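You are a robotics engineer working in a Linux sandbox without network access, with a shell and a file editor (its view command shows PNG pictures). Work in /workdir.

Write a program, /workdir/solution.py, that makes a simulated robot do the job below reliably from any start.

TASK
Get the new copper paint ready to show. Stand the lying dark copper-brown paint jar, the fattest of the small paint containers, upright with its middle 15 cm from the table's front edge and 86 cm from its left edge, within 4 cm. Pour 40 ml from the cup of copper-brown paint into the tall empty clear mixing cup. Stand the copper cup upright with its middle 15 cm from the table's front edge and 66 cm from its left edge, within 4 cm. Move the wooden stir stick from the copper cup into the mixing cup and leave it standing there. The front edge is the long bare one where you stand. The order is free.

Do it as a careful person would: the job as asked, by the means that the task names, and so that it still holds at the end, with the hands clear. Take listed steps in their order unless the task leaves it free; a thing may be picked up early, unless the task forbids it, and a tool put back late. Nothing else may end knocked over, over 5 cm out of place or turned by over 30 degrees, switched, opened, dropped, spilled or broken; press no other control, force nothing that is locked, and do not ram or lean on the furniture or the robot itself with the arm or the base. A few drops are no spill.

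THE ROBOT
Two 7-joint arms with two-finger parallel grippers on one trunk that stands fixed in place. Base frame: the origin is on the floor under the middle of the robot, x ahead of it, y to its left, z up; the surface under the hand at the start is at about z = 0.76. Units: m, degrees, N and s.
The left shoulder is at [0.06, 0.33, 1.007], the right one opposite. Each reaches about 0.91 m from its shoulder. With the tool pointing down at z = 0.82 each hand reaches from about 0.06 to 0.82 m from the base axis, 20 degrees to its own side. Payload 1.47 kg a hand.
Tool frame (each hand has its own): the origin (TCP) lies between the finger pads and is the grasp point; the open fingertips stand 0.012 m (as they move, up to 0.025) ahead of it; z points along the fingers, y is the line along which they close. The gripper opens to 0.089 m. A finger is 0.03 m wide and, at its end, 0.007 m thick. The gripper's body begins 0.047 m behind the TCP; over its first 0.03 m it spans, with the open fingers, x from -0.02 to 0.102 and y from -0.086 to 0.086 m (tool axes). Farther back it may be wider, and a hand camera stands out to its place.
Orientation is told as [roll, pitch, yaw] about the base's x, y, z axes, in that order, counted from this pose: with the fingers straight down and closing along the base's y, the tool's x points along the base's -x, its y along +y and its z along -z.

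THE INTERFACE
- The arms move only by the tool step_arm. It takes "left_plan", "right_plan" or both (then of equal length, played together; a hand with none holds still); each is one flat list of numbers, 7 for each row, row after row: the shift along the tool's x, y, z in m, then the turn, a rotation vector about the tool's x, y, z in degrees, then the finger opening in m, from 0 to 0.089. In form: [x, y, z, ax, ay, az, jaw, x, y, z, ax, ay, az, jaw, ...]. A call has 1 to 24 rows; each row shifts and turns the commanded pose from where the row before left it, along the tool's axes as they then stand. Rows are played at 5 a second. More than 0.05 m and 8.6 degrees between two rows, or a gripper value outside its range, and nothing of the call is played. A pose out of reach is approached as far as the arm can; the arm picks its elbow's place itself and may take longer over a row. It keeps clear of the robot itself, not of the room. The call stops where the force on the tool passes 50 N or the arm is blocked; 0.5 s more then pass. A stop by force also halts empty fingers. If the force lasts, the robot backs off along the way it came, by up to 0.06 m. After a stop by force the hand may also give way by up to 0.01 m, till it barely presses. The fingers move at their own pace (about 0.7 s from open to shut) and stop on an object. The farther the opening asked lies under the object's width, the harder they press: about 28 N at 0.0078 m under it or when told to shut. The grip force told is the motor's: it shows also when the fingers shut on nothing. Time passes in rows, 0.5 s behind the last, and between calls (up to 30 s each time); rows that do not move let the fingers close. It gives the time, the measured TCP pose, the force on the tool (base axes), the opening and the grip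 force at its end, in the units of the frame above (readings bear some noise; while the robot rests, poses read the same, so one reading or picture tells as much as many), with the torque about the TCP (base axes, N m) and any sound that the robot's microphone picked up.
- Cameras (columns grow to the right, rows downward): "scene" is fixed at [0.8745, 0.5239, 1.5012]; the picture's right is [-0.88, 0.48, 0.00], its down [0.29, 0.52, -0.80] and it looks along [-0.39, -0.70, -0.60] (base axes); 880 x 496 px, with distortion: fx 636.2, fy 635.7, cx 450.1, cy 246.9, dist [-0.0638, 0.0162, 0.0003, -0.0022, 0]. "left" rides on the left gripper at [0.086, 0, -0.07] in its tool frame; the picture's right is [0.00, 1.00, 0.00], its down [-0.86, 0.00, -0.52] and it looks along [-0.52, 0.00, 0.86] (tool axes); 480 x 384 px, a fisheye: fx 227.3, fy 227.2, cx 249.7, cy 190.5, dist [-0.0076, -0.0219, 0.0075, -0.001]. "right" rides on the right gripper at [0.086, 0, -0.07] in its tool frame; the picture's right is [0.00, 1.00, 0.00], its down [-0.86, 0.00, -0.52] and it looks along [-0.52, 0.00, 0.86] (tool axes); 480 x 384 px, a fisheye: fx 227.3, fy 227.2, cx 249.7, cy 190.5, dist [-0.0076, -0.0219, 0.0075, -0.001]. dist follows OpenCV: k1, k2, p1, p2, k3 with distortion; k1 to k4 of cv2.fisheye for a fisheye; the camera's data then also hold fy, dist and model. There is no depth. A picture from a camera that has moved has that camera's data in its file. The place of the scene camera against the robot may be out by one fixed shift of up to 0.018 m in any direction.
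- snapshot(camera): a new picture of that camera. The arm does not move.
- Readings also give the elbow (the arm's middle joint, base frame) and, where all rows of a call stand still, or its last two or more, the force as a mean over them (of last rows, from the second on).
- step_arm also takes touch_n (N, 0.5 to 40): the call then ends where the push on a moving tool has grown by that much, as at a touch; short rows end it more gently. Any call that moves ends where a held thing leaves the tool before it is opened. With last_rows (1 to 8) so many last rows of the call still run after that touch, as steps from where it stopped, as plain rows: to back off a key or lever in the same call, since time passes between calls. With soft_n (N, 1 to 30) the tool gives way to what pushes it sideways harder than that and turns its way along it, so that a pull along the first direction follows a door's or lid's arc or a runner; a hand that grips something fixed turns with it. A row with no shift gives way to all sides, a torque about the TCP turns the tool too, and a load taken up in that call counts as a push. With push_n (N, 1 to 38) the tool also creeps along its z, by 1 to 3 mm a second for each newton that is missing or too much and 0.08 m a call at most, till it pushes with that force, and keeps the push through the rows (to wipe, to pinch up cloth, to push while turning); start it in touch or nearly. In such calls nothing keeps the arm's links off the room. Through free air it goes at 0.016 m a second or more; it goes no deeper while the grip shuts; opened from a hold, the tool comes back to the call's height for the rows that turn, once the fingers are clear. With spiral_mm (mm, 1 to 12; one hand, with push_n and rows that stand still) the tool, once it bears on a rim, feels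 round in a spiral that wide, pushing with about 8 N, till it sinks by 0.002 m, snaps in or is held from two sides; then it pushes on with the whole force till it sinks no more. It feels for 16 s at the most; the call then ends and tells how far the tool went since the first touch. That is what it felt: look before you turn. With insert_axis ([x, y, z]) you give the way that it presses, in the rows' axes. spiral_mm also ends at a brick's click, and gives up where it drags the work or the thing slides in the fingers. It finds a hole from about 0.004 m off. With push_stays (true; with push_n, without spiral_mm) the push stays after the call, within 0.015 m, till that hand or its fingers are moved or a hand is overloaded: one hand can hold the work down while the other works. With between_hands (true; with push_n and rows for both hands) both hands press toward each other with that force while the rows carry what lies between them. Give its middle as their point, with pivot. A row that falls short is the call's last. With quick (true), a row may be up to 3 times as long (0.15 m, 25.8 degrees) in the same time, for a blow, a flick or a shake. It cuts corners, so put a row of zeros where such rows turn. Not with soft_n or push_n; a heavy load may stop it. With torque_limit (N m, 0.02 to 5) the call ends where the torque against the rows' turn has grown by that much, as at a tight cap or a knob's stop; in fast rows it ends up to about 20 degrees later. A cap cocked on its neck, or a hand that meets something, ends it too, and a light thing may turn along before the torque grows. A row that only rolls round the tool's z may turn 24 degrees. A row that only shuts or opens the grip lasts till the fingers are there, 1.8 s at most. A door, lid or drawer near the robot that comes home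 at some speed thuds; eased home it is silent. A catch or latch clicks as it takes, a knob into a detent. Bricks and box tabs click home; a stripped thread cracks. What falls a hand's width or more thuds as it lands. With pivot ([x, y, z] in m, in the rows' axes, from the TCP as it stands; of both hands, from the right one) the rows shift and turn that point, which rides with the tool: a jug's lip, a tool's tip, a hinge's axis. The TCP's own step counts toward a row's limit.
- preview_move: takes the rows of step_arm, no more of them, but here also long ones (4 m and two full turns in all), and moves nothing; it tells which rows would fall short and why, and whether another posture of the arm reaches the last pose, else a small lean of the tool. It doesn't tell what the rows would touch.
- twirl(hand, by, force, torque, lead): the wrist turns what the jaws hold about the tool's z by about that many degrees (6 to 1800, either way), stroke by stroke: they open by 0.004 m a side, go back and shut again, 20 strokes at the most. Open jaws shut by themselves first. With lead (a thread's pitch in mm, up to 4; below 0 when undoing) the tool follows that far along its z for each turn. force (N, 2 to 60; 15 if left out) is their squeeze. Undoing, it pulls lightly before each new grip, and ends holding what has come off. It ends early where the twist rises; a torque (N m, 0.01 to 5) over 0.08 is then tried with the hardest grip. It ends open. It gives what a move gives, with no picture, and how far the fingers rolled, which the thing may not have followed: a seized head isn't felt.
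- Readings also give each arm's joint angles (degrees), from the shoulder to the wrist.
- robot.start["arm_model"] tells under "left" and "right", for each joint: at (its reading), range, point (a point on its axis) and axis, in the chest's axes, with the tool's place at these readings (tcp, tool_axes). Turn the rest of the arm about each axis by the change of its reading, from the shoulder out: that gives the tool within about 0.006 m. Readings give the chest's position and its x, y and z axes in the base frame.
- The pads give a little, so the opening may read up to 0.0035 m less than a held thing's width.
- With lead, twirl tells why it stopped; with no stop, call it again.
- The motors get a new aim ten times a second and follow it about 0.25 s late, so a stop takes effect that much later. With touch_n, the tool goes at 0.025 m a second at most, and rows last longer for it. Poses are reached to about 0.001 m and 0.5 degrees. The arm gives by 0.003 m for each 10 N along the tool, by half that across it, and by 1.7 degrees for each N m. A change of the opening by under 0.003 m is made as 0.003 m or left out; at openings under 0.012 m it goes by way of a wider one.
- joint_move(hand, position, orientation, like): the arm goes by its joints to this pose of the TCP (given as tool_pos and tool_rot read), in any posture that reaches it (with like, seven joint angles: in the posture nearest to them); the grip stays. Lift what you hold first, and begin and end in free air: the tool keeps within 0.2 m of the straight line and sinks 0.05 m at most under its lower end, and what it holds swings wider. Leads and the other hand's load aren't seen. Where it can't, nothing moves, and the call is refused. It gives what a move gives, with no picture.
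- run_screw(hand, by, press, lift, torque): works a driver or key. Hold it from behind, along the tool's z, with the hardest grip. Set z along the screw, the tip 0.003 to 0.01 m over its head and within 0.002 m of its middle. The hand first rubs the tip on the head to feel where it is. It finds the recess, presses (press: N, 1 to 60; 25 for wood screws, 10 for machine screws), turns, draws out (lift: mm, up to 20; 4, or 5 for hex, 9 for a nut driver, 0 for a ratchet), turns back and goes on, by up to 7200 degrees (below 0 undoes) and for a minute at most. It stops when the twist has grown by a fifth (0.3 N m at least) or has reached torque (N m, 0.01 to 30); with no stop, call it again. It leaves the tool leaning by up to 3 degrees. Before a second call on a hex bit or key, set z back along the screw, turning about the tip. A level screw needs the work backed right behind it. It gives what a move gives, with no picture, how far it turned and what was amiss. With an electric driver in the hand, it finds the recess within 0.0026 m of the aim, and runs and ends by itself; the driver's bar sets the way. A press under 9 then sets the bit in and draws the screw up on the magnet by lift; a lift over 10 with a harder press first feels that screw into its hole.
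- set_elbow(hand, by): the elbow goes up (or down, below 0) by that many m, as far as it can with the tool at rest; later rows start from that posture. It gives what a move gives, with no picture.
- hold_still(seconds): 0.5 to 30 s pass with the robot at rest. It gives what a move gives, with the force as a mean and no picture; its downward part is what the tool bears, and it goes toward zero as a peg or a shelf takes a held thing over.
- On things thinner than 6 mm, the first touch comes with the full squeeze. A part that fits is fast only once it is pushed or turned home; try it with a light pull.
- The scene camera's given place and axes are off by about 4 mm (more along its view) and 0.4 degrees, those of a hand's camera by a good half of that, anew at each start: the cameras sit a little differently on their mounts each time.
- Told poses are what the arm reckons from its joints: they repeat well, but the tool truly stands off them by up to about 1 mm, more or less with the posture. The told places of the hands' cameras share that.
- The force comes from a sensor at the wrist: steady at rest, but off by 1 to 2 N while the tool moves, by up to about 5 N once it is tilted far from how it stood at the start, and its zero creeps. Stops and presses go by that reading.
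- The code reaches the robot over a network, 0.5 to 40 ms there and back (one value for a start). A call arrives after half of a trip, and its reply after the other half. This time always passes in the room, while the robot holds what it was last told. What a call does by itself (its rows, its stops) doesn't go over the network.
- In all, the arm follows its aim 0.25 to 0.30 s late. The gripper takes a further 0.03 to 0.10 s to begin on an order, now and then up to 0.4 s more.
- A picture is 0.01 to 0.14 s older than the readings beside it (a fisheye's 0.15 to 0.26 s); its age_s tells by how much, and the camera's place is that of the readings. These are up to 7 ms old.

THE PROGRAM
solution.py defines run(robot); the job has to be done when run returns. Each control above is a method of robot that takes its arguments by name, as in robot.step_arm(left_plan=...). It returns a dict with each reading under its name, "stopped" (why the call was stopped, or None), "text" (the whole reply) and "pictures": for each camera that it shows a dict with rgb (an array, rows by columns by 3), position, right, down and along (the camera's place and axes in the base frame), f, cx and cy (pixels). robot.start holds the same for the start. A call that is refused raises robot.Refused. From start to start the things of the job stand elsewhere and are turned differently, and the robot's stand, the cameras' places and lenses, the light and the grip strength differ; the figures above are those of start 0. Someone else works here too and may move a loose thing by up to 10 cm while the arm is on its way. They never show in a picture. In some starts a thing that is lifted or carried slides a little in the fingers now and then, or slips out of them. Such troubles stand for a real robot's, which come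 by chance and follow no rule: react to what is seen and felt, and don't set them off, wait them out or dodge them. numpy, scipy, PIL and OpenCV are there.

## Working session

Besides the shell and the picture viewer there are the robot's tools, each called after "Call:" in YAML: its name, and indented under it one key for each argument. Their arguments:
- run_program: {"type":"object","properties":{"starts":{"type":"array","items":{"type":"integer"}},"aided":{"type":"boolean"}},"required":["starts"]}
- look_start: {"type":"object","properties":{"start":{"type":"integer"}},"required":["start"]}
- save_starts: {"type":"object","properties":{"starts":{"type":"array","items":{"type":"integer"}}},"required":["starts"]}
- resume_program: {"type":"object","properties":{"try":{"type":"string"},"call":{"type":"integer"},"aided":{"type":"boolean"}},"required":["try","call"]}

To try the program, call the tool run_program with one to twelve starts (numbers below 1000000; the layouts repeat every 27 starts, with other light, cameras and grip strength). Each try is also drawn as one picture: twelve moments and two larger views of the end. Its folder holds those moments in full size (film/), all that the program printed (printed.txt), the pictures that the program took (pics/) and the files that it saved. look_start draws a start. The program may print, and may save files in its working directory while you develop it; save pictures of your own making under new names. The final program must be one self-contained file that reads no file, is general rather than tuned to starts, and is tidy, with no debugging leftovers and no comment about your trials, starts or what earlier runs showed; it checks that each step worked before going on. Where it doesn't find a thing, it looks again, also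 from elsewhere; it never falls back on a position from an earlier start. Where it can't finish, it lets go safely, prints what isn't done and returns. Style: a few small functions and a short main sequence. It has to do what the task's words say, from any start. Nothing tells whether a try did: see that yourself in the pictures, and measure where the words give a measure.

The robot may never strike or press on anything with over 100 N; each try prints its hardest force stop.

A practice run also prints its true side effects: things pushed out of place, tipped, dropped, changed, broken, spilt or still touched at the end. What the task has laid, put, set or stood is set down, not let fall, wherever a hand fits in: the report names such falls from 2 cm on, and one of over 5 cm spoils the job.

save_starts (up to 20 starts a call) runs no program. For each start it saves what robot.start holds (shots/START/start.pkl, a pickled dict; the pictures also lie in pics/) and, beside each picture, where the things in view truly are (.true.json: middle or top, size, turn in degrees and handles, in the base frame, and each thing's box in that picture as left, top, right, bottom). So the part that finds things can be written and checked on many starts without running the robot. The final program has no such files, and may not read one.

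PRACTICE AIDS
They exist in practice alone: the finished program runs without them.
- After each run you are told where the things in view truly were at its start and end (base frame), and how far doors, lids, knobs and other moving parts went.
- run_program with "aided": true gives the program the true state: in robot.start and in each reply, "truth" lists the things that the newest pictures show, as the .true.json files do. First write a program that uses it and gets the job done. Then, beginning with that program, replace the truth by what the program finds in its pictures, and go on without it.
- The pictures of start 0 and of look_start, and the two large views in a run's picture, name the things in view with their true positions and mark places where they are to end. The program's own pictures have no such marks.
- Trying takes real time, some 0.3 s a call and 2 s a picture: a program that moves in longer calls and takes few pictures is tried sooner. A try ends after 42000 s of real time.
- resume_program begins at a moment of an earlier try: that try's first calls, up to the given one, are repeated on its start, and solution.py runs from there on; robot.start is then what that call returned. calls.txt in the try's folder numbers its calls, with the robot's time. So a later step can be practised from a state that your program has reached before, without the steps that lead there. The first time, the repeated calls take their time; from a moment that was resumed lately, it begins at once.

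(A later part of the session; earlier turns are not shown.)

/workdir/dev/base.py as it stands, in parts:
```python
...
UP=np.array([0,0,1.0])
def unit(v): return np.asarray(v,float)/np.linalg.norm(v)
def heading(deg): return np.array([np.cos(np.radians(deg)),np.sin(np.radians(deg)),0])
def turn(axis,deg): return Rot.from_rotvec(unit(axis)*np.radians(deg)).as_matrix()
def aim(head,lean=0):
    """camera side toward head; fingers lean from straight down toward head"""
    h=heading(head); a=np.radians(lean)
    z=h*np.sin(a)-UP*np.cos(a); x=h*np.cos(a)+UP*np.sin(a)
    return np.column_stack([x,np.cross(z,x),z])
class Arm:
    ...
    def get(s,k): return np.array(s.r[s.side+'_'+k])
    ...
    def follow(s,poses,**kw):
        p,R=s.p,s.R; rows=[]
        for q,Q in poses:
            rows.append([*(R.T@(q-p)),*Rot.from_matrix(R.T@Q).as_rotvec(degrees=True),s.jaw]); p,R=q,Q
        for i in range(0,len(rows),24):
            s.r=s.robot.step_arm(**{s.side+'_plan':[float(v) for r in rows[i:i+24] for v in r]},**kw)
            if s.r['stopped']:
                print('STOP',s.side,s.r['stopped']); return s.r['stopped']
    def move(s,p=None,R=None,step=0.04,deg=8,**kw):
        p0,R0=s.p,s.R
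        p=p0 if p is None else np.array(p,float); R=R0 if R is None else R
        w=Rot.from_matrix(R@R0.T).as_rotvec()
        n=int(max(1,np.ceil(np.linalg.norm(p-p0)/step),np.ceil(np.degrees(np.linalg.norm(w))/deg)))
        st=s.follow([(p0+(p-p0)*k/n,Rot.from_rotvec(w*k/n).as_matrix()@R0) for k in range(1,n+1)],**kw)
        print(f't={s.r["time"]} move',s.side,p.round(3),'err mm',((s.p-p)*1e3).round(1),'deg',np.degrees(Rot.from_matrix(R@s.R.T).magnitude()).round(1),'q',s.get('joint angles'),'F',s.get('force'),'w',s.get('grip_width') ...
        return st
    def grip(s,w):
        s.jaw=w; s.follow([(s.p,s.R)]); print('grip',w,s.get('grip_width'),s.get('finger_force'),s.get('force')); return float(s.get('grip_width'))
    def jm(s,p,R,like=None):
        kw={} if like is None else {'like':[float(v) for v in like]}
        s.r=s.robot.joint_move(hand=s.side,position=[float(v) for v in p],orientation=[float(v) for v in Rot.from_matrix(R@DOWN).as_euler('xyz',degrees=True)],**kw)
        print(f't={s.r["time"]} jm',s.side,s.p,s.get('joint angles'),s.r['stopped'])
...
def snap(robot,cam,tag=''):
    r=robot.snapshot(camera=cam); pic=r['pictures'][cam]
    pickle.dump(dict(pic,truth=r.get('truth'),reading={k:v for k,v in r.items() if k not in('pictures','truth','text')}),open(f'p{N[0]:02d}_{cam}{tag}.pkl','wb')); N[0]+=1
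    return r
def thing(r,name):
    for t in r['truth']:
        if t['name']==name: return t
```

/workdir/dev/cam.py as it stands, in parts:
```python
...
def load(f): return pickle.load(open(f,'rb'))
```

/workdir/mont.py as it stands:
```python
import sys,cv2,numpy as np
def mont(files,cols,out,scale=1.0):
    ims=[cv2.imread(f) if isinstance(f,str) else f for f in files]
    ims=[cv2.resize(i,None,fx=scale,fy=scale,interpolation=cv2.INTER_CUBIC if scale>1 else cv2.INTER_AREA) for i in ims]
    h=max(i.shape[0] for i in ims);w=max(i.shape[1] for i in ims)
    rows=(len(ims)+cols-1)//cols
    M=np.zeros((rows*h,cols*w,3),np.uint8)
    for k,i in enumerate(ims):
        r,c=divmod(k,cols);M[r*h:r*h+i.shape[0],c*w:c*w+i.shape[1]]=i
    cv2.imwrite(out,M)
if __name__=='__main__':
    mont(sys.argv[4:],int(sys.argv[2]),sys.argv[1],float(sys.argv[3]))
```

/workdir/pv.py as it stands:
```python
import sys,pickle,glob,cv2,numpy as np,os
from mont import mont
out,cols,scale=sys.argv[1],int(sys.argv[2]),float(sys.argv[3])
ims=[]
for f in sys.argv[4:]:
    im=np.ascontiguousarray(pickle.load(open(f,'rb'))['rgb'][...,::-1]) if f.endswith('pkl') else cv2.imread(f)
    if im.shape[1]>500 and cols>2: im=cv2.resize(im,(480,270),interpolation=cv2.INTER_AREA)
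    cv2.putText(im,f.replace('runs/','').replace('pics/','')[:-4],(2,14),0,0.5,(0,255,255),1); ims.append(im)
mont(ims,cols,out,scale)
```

View /workdir/v/b.png

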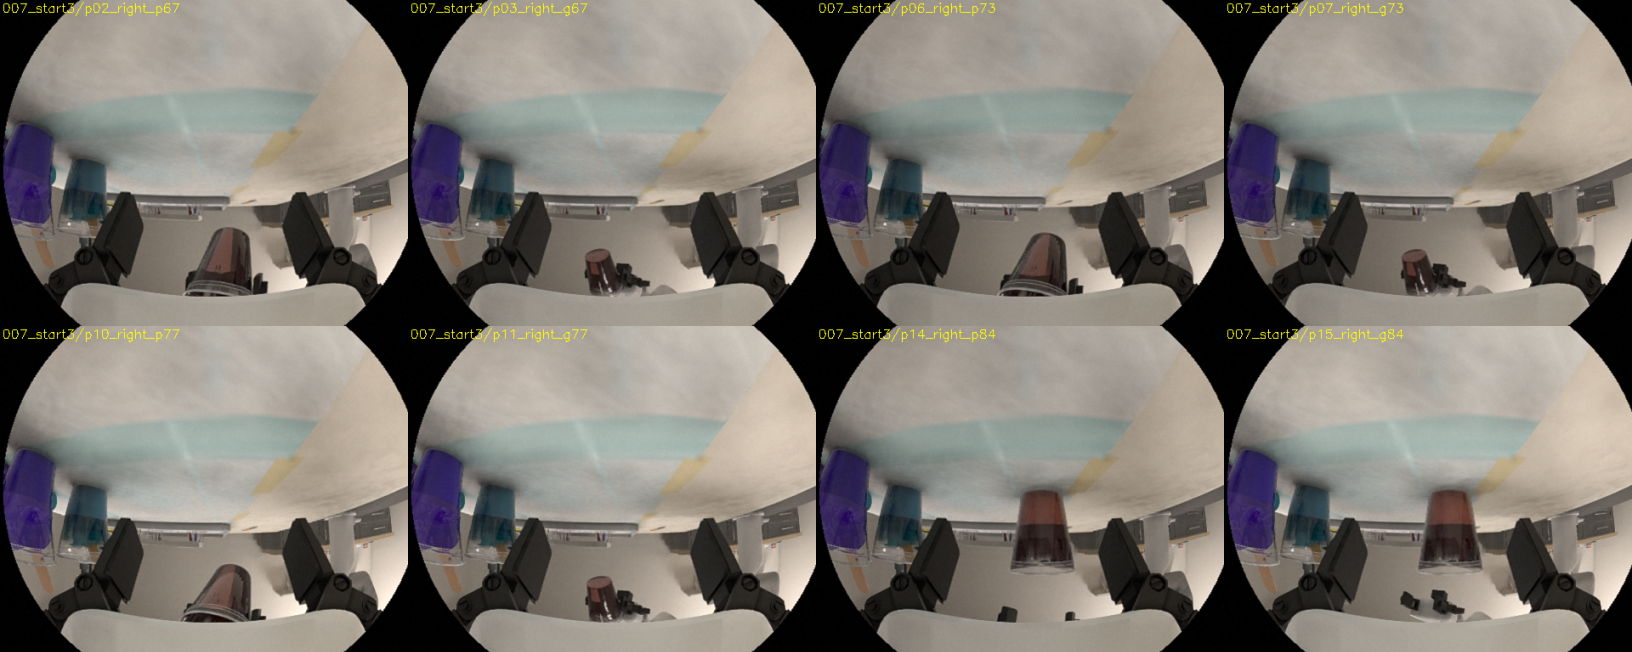

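```bash
cd /workdir
cat > dev/ik.py <<'E'
import pickle,numpy as np
from base import *
M=pickle.load(open('/workdir/shots/0/start.pkl','rb'))['arm_model']
def fk(side,q):
    m=M[side]; R=np.eye(3); t=np.array([0,0,1.007]); P=[];A=[]
    for i in range(7):
        p=np.array(m['point'][i]);a=unit(m['axis'][i]); P.append(R@p+t);A.append(R@a)
        Q=turn(a,q[i]-m['at'][i]); t=t+R@(p-Q@p); R=R@Q
    return R@m['tcp']+t,R@np.array(m['tool_axes']).T,np.array(P),np.array(A)
def ik(side,q,p,R):
    q=np.array(q,float); lim=np.array(M[side]['range']); lim[3]=[25,172]
    for _ in range(60):
        t,Q,P,A=fk(side,q); e=np.r_[p-t,0.3*Rot.from_matrix(R@Q.T).as_rotvec()]
        if np.linalg.norm(e)<1e-4: break
        J=np.vstack([np.cross(A,t-P).T,0.3*A.T])
        q=np.clip(q+np.degrees(np.clip(J.T@np.linalg.solve(J@J.T+1e-4*np.eye(6),e),-.2,.2)),lim[:,0],lim[:,1])
    return q,np.linalg.norm(e)
def go(side,q,p,R,n=15):
    p0,R0,_,_=fk(side,q); w=Rot.from_matrix(R@R0.T).as_rotvec(); p=np.array(p,float)
    for k in range(1,n+1): q,e=ik(side,q,p0+(p-p0)*k/n,Rot.from_rotvec(w*k/n).as_matrix()@R0)
    return q,e
E
cat > t.py <<'E'
import sys; sys.path.insert(0,'dev')
from ik import *
np.set_printoptions(suppress=True,linewidth=200)
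q0=[0,-20,0,110,0,90,0]
for lean in (45,55):
  for y in (0.0,0.2):
    for H in (-70,-90,-110,-130):
        q,e=go('left',q0,[0.53,y-0.05,0.95],aim(-70,lean))
        R=aim(H,lean); q,e=go('left',q,[0.34,y,0.9],R); q1,e1=go('left',q,[0.34,y,0.82],R); q2,e2=go('left',q1,np.array([0.34,y,0.84])-0.07*R[:,2],R)
        print(lean,y,H,q1.round(),round(e1,3),q2.round(),round(e2,3),'wrist',fk('left',q1)[2][4].round(2))
for jar in ([0.792,-0.192],[0.792,-0.092],[0.842,-0.142]):
    for lean in (10,15,20,25,30):
        q,e=go('right',q0,[0.7,-0.2,0.95],aim(0,25)); q,e=go('right',q,jar+[0.797],aim(2,lean)); print(jar,lean,q.round(),round(e,4),np.linalg.norm(fk('right',q)[2][4]-[.06,-.33,1.007]).round(3))
E
python3 t.py
```

```text
45 0.0 -70 [  33.    2.   16.  149.  130.   20. -148.] 0.0 [  36.  -22.   12.  162.  100.   20. -114.] 0.0 wrist [0.26 0.11 1.04]
45 0.0 -90 [  31.    3.    9.  148.   96.   32. -137.] 0.0 [  27.  -16.    5.  156.   75.   40. -120.] 0.0 wrist [0.29 0.13 1.03]
45 0.0 -110 [  27.    8.    7.  142.   72.   45. -137.] 0.0 [  22.   -4.    2.  143.   59.   56. -127.] 0.0 wrist [0.34 0.15 1.03]
45 0.0 -130 [  24.   15.    7.  131.   54.   57. -139.] 0.0 [  20.    8.    3.  127.   46.   69. -134.] 0.0 wrist [0.39 0.13 1.03]
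45 0.2 -70 [  24.  -19.  -18.  170.   83.   34. -138.] 0.0 [ -18.  -41.    5.  172.   59.   60. -121.] 0.008 wrist [0.25 0.31 1.03]
45 0.2 -90 [  28.  -10.  -29.  162.   61.   47. -141.] 0.0 [  17.  -25.  -30.  160.   38.   58. -126.] 0.0 wrist [0.29 0.33 1.04]
45 0.2 -110 [  26.   -0.  -27.  151.   49.   60. -148.] 0.0 [  21.   -9.  -31.  145.   36.   72. -139.] 0.0 wrist [0.35 0.33 1.04]
45 0.2 -130 [  26.    8.  -24.  141.   39.   70. -155.] 0.0 [  23.    4.  -28.  132.   32.   82. -151.] 0.0 wrist [0.4  0.32 1.04]
55 0.0 -70 [  39.    2.    4.  154.  139.   34. -160.] 0.0 [  40.  -22.    1.  165.  120.   28. -141.] 0.0 wrist [0.26 0.14 1.02]
55 0.0 -90 [  37.    5.   -3.  150.  105.   45. -150.] 0.0 [  32.  -12.   -7.  157.   86.   47. -136.] 0.0 wrist [0.3  0.16 1.02]
55 0.0 -110 [  33.   12.   -5.  141.   80.   57. -147.] 0.0 [  28.    2.  -10.  142.   66.   64. -139.] 0.0 wrist [0.36 0.17 1.01]
55 0.0 -130 [  31.   20.   -5.  128.   61.   68. -147.] 0.0 [  26.   15.   -9.  124.   53.   78. -142.] 0.0 wrist [0.41 0.15 1.01]
55 0.2 -70 [  27.  -14.  -31.  170.   87.   45. -152.] 0.0 [ -12.  -33.  -12.  172.   60.   60. -133.] 0.014 wrist [0.25 0.34 1.02]
55 0.2 -90 [  32.   -3.  -40.  159.   67.   60. -153.] 0.0 [  22.  -17.  -43.  157.   45.   65. -139.] 0.0 wrist [0.31 0.36 1.02]
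55 0.2 -110 [  30.    9.  -37.  147.   55.   73. -158.] 0.0 [  26.    2.  -42.  140.   43.   82. -151.] 0.0 wrist [0.37 0.36 1.02]
55 0.2 -130 [  30.   17.  -33.  135.   45.   83. -163.] 0.0 [  26.   16.  -36.  125.   38.   94. -159.] 0.0 wrist [0.43 0.34 1.02]
[0.792, -0.192] 10 [ 8. 62.  7. 52. -9. 56. 13.] 0.0 0.628
[0.792, -0.192] 15 [  7.  57.   7.  64. -11.  45.  15.] 0.0 0.609
[0.792, -0.192] 20 [  7.  54.   6.  72. -13.  35.  17.] 0.0 0.591
[0.792, -0.192] 25 [  8.  51.   4.  79. -15.  26.  20.] 0.0 0.574
[0.792, -0.192] 30 [  9.  50.   2.  84. -18.  17.  24.] 0.0 0.56
[0.792, -0.092] 10 [19. 80. -2. 25. -1. 71. 17.] 0.0649 0.649
[0.792, -0.092] 15 [ 16.  66.   6.  47. -12.  53.  22.] 0.0001 0.635
[0.792, -0.092] 20 [ 16.  61.   5.  59. -15.  42.  25.] 0.0 0.618
[0.792, -0.092] 25 [ 17.  57.   3.  67. -17.  33.  29.] 0.0 0.602
[0.792, -0.092] 30 [ 19.  55.  -0.  73. -20.  24.  34.] 0.0 0.588
[0.842, -0.142] 10 [15. 82. -2. 25. -0. 75. 12.] 0.3547 0.649
[0.842, -0.142] 15 [15. 80. -4. 29.  0. 64. 13.] 0.2721 0.648
[0.842, -0.142] 20 [15. 80.  0. 25. -5. 58. 15.] 0.0246 0.649
[0.842, -0.142] 25 [ 12.  68.   5.  48. -14.  40.  20.] 0.0001 0.634
[0.842, -0.142] 30 [ 13.  64.   3.  58. -16.  30.  24.] 0.0 0.619
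```

```bash
cd /workdir; cat > dev/e5.py <<'E'
TABLE=0.76; RIM=0.851
SEEN={}
def note(r,tag):
    for t in r.get('truth') or []:
        if 'centre' in t and 'yaw' in t and 'riser' not in t['name'] and 'cap' not in t['name']:
            o=SEEN.get(t['name']); 
            if o and (np.linalg.norm(np.subtract(o['centre'],t['centre']))>0.0025): print('CHG',tag,t['name'],o['centre'],'->',t['centre'],t['yaw'],t.get('tilt'))
            SEEN[t['name']]=t
        elif 'cap' in t['name']: SEEN[t['name']]=t
def look(a,tag):
    r=snap(a.robot,a.side,'_'+tag); note(r,tag); return r
def at(n): return np.array(SEEN[n]['centre'])
def inhand(a,n,tag):
    t=SEEN[n]; print('INHAND',tag,n,(a.R.T@(at(n)-a.p)*1e3).round(1),t['yaw'],t['tilt'],a.get('grip_width'))
CAM=np.array([0.086,0,-0.07])
def view(a,target,head,lean,height,back=0.0):
    R=aim(head,lean); a.move(np.r_[target[:2],height]-back*heading(head)-R@CAM,R)
def reach(side,p,R):
    d=np.array([0.06,0.33 if side=='left' else -0.33,1.007])-(p-0.247*R[:,2]); a=d@R[:,2]
    return np.hypot(a,np.linalg.norm(d-a*R[:,2])-0.076)
class Lost(Exception): pass
def ck(s):
    if s and 'left the tool' in s: raise Lost()
def stick(L,Rr):
    C,M,S='copper paint cup','empty mixing cup','copper stir stick'
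    view(L,at(M),-45,25,1.04); look(L,'mix')
    view(L,at(C),-30,25,1.06); look(L,'cup')
    L.jaw=0.03
    for i in range(3):
        cup,sc=at(C),at(S)
        ld=unit((sc-cup)*[1,1,0]); ax=ld*np.sin(np.radians(30))+UP*np.cos(np.radians(30)); wd=np.cross(ld,UP)
        if wd@heading(-30)<0: wd=-wd
        R=np.column_stack([wd,np.cross(-ax,wd),-ax]); g=sc+ax*0.072
        X=turn([0,1,0],35)
        L.move(g+ax*0.06,R@X); look(L,'stickpre')
        if np.linalg.norm(at(S)-sc)<0.003: break
    L.move(g,step=0.015); look(L,'stickat'); L.grip(0.0); inhand(L,S,'grip')
    ck(L.move(g+ax*0.04+UP*0.085,step=0.02)); look(L,'stickup'); inhand(L,S,'up')
    ld2=heading(-120); ax2=ld2*np.sin(np.radians(29))+UP*np.cos(np.radians(29)); wd2=-np.cross(ld2,UP)
    R2=np.column_stack([wd2,np.cross(-ax2,wd2),-ax2])
    for i in range(3):
        mix=at(M); g2=mix+ld2*0.0195+UP*0.027+ax2*0.072
        ck(L.move(g2+ax2*0.04+UP*0.085,R2@X,step=0.025)); look(L,'stickover'); inhand(L,S,'over')
        if np.linalg.norm(at(M)-mix)<0.003: break
    ck(L.move(g2,step=0.015)); L.grip(0.02); L.move(g2+ax2*0.06,step=0.015); look(L,'stickrel')
def pour(L,Rr,goal):
    C,M='copper paint cup','empty mixing cup'
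    L.jaw=0.089; L.move(L.p+[0,0.05,0.04],aim(-45,25)); view(L,at(M),-45,25,1.06); look(L,'mix2')
    Rr.jaw=0.089; G=aim(-105,-42); mix=at(M)
    Rr.move(mix+heading(-105)*0.15+UP*0.16,G); Rr.move(mix+heading(-105)*0.13+UP*0.04,G); Rr.move(mix+heading(-105)*0.085+UP*0.02,G); look(Rr,'gauge')
    view(L,at(C),-60,30,1.04); look(L,'cup2')
    H=-65; Rg=aim(H,55)
    for i in range(3):
        cup=at(C); g=cup+UP*0.014-heading(H)*0.007
        L.move(g-Rg[:,2]*0.10+UP*0.06,Rg); L.move(g-Rg[:,2]*0.08,Rg); look(L,'cuppre')
        if np.linalg.norm(at(C)-cup)<0.003: break
    L.move(g,Rg,step=0.015); L.grip(0.072); L.grip(0.059); look(L,'cupheld'); inhand(L,C,'grip')
    ck(L.move(g+UP*0.012-heading(H)*0.015,step=0.01)); ck(L.move(g+UP*0.15-heading(H)*0.04,step=0.02))
    H=-80; Rp=aim(H,55); D=heading(H+90); mix=at(M)
    top=Rg.T@(cup+UP*0.045-g); lip=top+Rp.T@D*0.0355
    def pose(t):
        R=turn(np.cross(UP,D),t)@Rp; l=np.r_[mix[:2],RIM+np.interp(t,[0,40,62],[0.15,0.085,0.04])]-D*0.004
        return l-R@lip,R
    ck(L.move(*pose(0),step=0.02)); look(L,'cupover'); inhand(L,C,'over')
    ck(L.follow([pose(t) for t in range(3,46,3)]))
    t=45; seen=0
    while seen<4 and t<95:
        ck(L.follow([pose(t+1),pose(t+2),pose(t+3)])); t+=3; L.robot.hold_still(seconds=3)
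        r=snap(L.robot,'right',f'_t{t}'); pic=r['pictures']['right']; d=np.r_[mix[:2],0.767]-pic['position']
        u=int(pic['cx']+pic['f']*(d@pic['right'])/(d@pic['along'])); v=int(pic['cy']+pic['f']*(d@pic['down'])/(d@pic['along']))
        c=pic['rgb'][v-5:v+5,u-18:u+18].astype(float); red=np.percentile((c[...,0]-c[...,1])/c.sum(-1),60)
        seen+=red>0.07
        th=thing(r,C); print('POUR',t,round(red,3),th and th['tilt'],L.get('joint angles'),np.linalg.norm(L.p-pose(t)[0]).round(4))
    look(L,'pouring'); inhand(L,C,'pouring'); snap(L.robot,'scene','_pouring')
    ck(L.follow([pose(a) for a in range(t-3,-1,-3)])); look(Rr,'poured'); look(L,'cupback'); inhand(L,C,'back')
    R=aim(-105,55); g=np.r_[goal,RIM-0.002]-R@top
    ck(L.move(g+UP*0.13,R,step=0.02)); ck(L.move(g+UP*0.02,step=0.02)); look(L,'cupdown'); inhand(L,C,'down')
    L.move(g-UP*0.006,step=0.003,touch_n=3); L.grip(0.089); L.move(g-R[:,2]*0.08); L.move(L.p+UP*0.1,aim(-90,35)); look(L,'cupset')
def jar(L,Rr,goal):
    J='copper paint jar'
    view(Rr,at(J),5,28,1.06,0.03); look(Rr,'jar')
    Rr.jaw=0.056
    for i in range(3):
        j=at(J); h=SEEN[J]['yaw']+90
        for lean in range(8,40,2):
            R=aim(h,lean); g=j+heading(h)*0.012-UP*0.004-R[:,2]*0.022
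            if reach('right',g,R)<0.628: break
        if i: Rr.move(Rr.p+UP*0.08)
        Rr.move(g+UP*0.14,aim(h,lean+6)); Rr.move(g+UP*0.055,aim(h,lean+1)); look(Rr,'jarpre')
        if np.linalg.norm(at(J)-j)<0.003: break
    side=heading(h-90)
    Rr.move(g+UP*0.018+side*0.002,R,step=0.01); Rr.move(g+side*0.004,R,step=0.004); look(Rr,'jarat'); Rr.grip(0.04); inhand(Rr,J,'grip')
    ck(Rr.move(g+UP*0.05,aim(h,lean+1),step=0.015)); 
    ck(Rr.move(g+UP*0.16,aim(h,lean+6),step=0.025)); look(Rr,'jarup'); inhand(Rr,J,'up')
    off=R.T@(j+side*0.004-g); H=105; R=aim(H,lean); w=np.r_[goal+[0.06,-0.12],TABLE+0.025]; g=w-R@off
    ck(Rr.move(np.r_[w[0]+0.12,w[1],Rr.p[2]],aim(h+40,lean),step=0.03))
    ck(Rr.move(g+UP*0.1,R,step=0.03)); ck(Rr.move(g+UP*0.012,step=0.025)); look(Rr,'jarlow'); inhand(Rr,J,'low')
    Rr.move(g-UP*0.005,step=0.003,touch_n=4); Rr.grip(0.06)
    R2=aim(H,-36); g2=w+heading(H)*0.008+UP*0.009
    Rr.move(g2,R2,deg=5); look(Rr,'jarre'); Rr.grip(0.04); inhand(Rr,J,'regrip'); off=R2.T@(w-g2)
    ck(Rr.move(g2+UP*0.06,step=0.02)); R3=aim(H,54); g3=np.r_[goal,TABLE+0.049]-R3@off
    ck(Rr.move(g3+UP*0.04,R3,deg=6)); ck(Rr.move(g3+UP*0.015,step=0.02)); look(Rr,'jarstand'); inhand(Rr,J,'stand')
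    Rr.move(g3-UP*0.008,step=0.003,touch_n=4); Rr.grip(0.089); Rr.move(Rr.p-R3[:,2]*0.08); Rr.move(Rr.p+UP*0.08,aim(90,35)); look(Rr,'jarset')
def run(robot):
    L,Rr=Arm(robot,'left'),Arm(robot,'right'); note(robot.start,'start')
    tab=np.array(thing(robot.start,'bare table front')['top'][:2])
    LP,RP=([0.40,0.48,1.12],aim(0,10)),([0.40,-0.40,1.12],aim(0,10))
    L.jm(*LP,[0,-20,0,110,0,90,0]); Rr.jm(*RP,[0,-20,0,110,0,90,0])
    look(L,'park'); look(Rr,'park')
    L.move([0.55,0.05,1.08],aim(-15,28)); look(L,'survey')
    for f,args in((stick,()),(pour,(tab+[0.023,0.25],)),(jar,(tab+[0.023,0.05],))):
        try: f(L,Rr,*args)
        except Lost:
            robot.hold_still(seconds=3); print('LOST in',f.__name__); note(snap(robot,'scene','_lost'),'lost'); look(L,'lost'); look(Rr,'lost')
        if f is pour:
            L.jaw=0.089; L.move(L.p+UP*0.05); L.move(*LP); Rr.move(Rr.p+heading(-105)*0.05+UP*0.03);Rr.move(Rr.p+UP*0.15); Rr.move([0.55,-0.2,1.08],aim(5,28)); look(Rr,'survey')
    print('.'*1500)
E
cat dev/base.py dev/e5.py > solution.py
```

```text
(no output)
```

Call:
run_program:
  starts: [0]
  aided: true

```text
start 0: the program ran to its end; ended at 164 s after 120 calls; force stops 0; side effects: none; picture: runs/008_start0/film.png
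truly, at the start (base frame, m): copper paint jar middle [0.792, -0.192, 0.787], turned -88.0 degrees; bare table front top [0.317, -0.2, 0.76], turned -90.0 degrees; copper paint cup middle [0.669, 0.055, 0.806], turned -90.0 degrees; empty mixing cup middle [0.542, -0.07, 0.806], turned 97.0 degrees; copper stir stick middle [0.666, 0.074, 0.831], turned -169.0 degrees; cup pour top [0.542, -0.07, 0.766], turned 97.0 degrees
truly, at the end (base frame, m): copper paint jar middle [0.34, -0.15, 0.809], turned 15.0 degrees; bare table front top [0.317, -0.2, 0.76], turned -90.0 degrees; copper paint cup middle [0.34, 0.05, 0.804], turned -130.0 degrees; empty mixing cup middle [0.542, -0.07, 0.806], turned 97.0 degrees; copper stir stick middle [0.532, -0.086, 0.83], turned 149.0 degrees; cup pour top [0.542, -0.07, 0.766], turned 97.0 degrees; copper jar cap middle [0.34, -0.15, 0.854], turned 15.0 degrees; berry stir stick middle [0.673, -0.22, 0.83], turned -171.0 degrees; berry paint cup middle [0.676, -0.239, 0.806], turned -90.0 degrees; gold stir stick middle [0.681, -0.311, 0.831], turned -173.0 degrees; violet paint cup middle [0.676, -0.144, 0.806], turned -90.0 degrees; violet stir stick middle [0.682, -0.127, 0.83], turned 161.0 degrees; gold paint cup middle [0.683, -0.33, 0.806], turned -90.0 degrees; small riser cup middle [0.57, 0.52, 0.788], turned -90.0 degrees; teal paint cup middle [0.671, -0.046, 0.806], turned -90.0 degrees; teal stir stick middle [0.672, -0.027, 0.83], turned 178.0 degrees
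truly, parts that move: teal bottle lid turns from 0 (shut) to 150 (open) degrees: 0 at the start, 0 to 0 on the way, 0 at the end; berry bottle lid turns from 0 (shut) to 150 (open) degrees: 0 at the start, 0 to 0 on the way, 0 at the end; violet bottle lid turns from 0 (shut) to 150 (open) degrees: 0 at the start, 0 to 0 on the way, 0 at the end
8 -0.3  0.9] deg 0.1 q [   8.6    1.7   -7.5  150.5   60.3   64.8 -149.9] F [-0.6 -0.4 -0.7] w 0.0507
CHG jarstand copper paint jar [0.397, -0.27, 0.786] -> [0.341, -0.15, 0.826] 15.0 0
INHAND stand copper paint jar [-0.1  0.4 11.5] 15.0 0 0.0507
STOP right stopped in row 8 (right hand): the force on the tool changed by as much as was asked; the commanded pose now lies on the row's line, as far along as the tool got
t=160.3 move right [ 0.342 -0.159  0.809] err mm [ 0.6 -0.   7.3] deg 0.1 q [   8.7    5.    -7.1  150.2   62.1   63.6 -152.8] F [ 0.3 -0.7  0.6] w 0.0507
grip 0.089 0.0889 0.0 [-0.3 -0.4  0.2]
t=162.6 move right [ 0.358 -0.222  0.863] err mm [ 0.  -0.4  0.1] deg 0.0 q [   2.4   -0.4  -13.3  146.1   49.1   73.3 -148. ] F [0.  0.2 0.1] w 0.0889
t=163.9 move right [ 0.358 -0.222  0.943] err mm [0.4 0.2 0. ] deg 0.2 q [   1.3  -29.9   -3.2  153.6   38.    63.  -111.1] F [-0.7  0.   0. ] w 0.0889
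CHG jarset copper paint jar [0.341, -0.15, 0.826] -> [0.34, -0.15, 0.809] 15.0 0
............................................................................................................................................................................................................................................................................................................................................................................................................................................................................................................................................................................................................................................................................................................................................................................................................................................................................................................................................................................................................................................................................................................................................................................................................................................................................................................................................................................................................................................................................................................................................................
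```

```bash
cd /workdir; cat > lg.py <<'E'
import sys,re
for f in sys.argv[2:]:
    print('==',f)
    for l in open(f+'/printed.txt'):
        m=re.search(r'err mm \[(.*?)\]',l)
        if m:
            if max(abs(float(v)) for v in m.group(1).split())>9: print(l[:170].strip())
        elif re.search(sys.argv[1],l): print(l[:150].strip())
E
python3 lg.py "CHG|INHAND|POUR|LOST|grip 0.059|grip 0.04" runs/008_start0;  python3 pv.py v/b.png 4 0.85 runs/008_start0/*{left_park,left_survey,stickpre,stickover,stickrel,mix2,gauge,left_pouring,scene_pouring,poured,jarpre,jarat,jarre,jarstand,jarset,cupset}.pkl
```

```text
== runs/008_start0
INHAND grip copper stir stick [-41.1   0.3  58.9] -169.0 30 0.0016
CHG stickup copper stir stick [0.666, 0.074, 0.831] -> [0.663, 0.095, 0.95] -171.0 30
INHAND up copper stir stick [-41.4  -0.2  58.1] -171.0 30 0.0016
CHG stickover copper stir stick [0.663, 0.095, 0.95] -> [0.522, -0.104, 0.955] 149.0 29
INHAND over copper stir stick [-41.5   0.4  57.9] 149.0 29 0.0016
CHG stickrel copper stir stick [0.522, -0.104, 0.955] -> [0.532, -0.086, 0.83] 149.0 32
grip 0.059 0.0636 14.9 [1.  0.5 3.1]
INHAND grip copper paint cup [-7.5 -0.3 14.7] -90.0 0 0.0636
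CHG cupover copper paint cup [0.67, 0.055, 0.806] -> [0.503, -0.078, 0.956] -105.0 0
INHAND over copper paint cup [-7.7  0.7 14.2] -105.0 0 0.0636
POUR 48 -0.017 48 [-10.3  31.3  39.9 109.5  61.8  55.9 -72. ] 0.0008
POUR 51 -0.017 51 [-10.4  33.7  39.5 108.   61.5  58.  -70.3] 0.0003
POUR 54 -0.017 54 [-10.2  35.3  39.1 106.9  61.1  59.1 -68.7] 0.0008
POUR 57 -0.017 57 [-10.1  36.8  38.7 106.3  61.2  60.4 -66.4] 0.0009
POUR 60 -0.017 60 [-10.1  38.6  38.5 105.1  61.2  61.7 -65.1] 0.0002
POUR 63 0.103 63 [-10.1  40.4  38.1 103.6  60.8  63.6 -63.2] 0.0005
POUR 66 0.118 66 [-10.1  41.3  38.  102.9  60.8  65.  -60.7] 0.0009
POUR 69 0.106 69 [-10.2  42.8  37.9 101.4  60.9  66.9 -58.5] 0.0008
POUR 72 0.103 72 [-10.4  43.6  37.8 100.9  61.4  68.  -56.2] 0.0009
CHG pouring copper paint cup [0.503, -0.078, 0.956] -> [0.485, -0.08, 0.911] -88.0 72
INHAND pouring copper paint cup [-7.5  1.  13.5] -88.0 72 0.0636
CHG poured copper paint cup [0.485, -0.08, 0.911] -> [0.502, -0.077, 0.956] -105.0 0
INHAND back copper paint cup [-7.8  0.1 14.8] -105.0 0 0.0636
CHG cupdown copper paint cup [0.502, -0.077, 0.956] -> [0.341, 0.049, 0.823] -130.0 0
INHAND down copper paint cup [-7.8 -0.2 14.3] -130.0 0 0.0636
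CHG cupset copper paint cup [0.341, 0.049, 0.823] -> [0.34, 0.05, 0.804] -130.0 0
grip 0.04 0.0507 27.5 [-0.4  0.1  0.2]
INHAND grip copper paint jar [-10.4  -3.3  16. ] -88.0 90 0.0507
CHG jarup copper paint jar [0.792, -0.193, 0.787] -> [0.794, -0.191, 0.947] -88.0 84
INHAND up copper paint jar [-10.9  -0.5  15.3] -88.0 84 0.0507
CHG jarlow copper paint jar [0.794, -0.191, 0.947] -> [0.396, -0.271, 0.798] 15.0 90
INHAND low copper paint jar [-10.4  -0.2  15.6] 15.0 90 0.0507
CHG jarre copper paint jar [0.396, -0.271, 0.798] -> [0.397, -0.27, 0.786] 15.0 90
grip 0.04 0.0507 28.1 [-0.1  0.2  0.3]
INHAND regrip copper paint jar [-0.6 -3.5 10.7] 15.0 90 0.0507
CHG jarstand copper paint jar [0.397, -0.27, 0.786] -> [0.341, -0.15, 0.826] 15.0 0
INHAND stand copper paint jar [-0.1  0.4 11.5] 15.0 0 0.0507
CHG jarset copper paint jar [0.341, -0.15, 0.826] -> [0.34, -0.15, 0.809] 15.0 0
```

View /workdir/v/b.png

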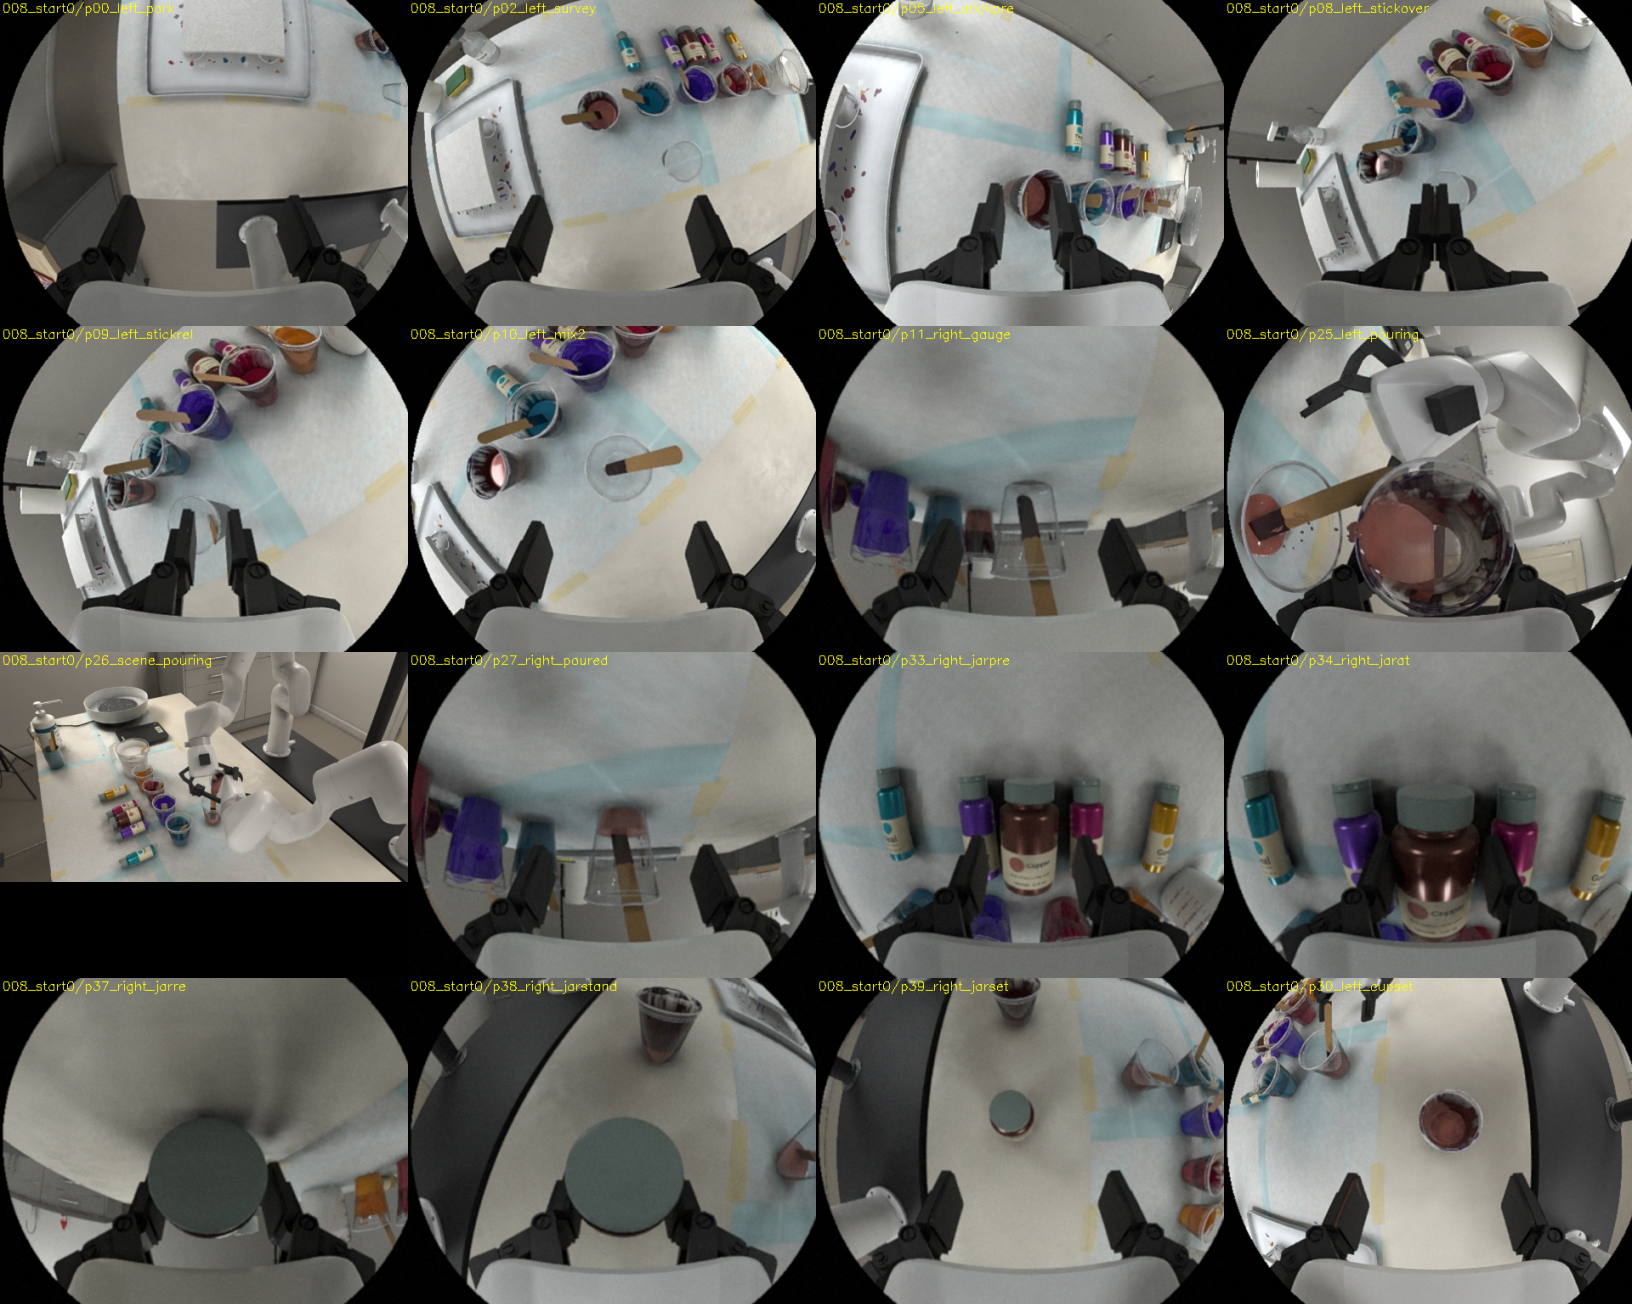

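```bash
cd /workdir; python3 - <<'E'
s=open('dev/e5.py').read()
s=s.replace("    print('.'*1500)\n","")
s="import builtins\ndef print(*a):\n    with open('log.txt','a') as f: builtins.print(*a,file=f)\n"+s
s=s.replace("H=-65; Rg=aim(H,55)","H=-65; Rg=aim(H,63)").replace("g=cup+UP*0.014-heading(H)*0.007","g=cup+UP*0.007-heading(H)*0.009").replace("Rp=aim(H,55)","Rp=aim(H,63)").replace("R=aim(-105,55)","R=aim(-105,63)")
s=s.replace("[0.15,0.085,0.04])]-D*0.004","[0.15,0.085,0.036])]-D*0.004-heading(H)*0.004")
s=s.replace("X=turn([0,1,0],35)","X=turn([0,1,0],20)").replace("seen<4","seen<5")
s=s.replace("look(L,'stickover');","look(L,'stickover'); look(Rr,'stickside');")
s=s.replace("    L.jaw=0.03\n","    L.jaw=0.03; Rr.move(at(M)+heading(-110)*0.30+UP*0.14,aim(-110,-22))\n")
open('dev/e5.py','w').write(s)
E
sed -i 's/printed.txt/log.txt/' lg.py; cat dev/base.py dev/e5.py > solution.py
```

```text
(no output)
```

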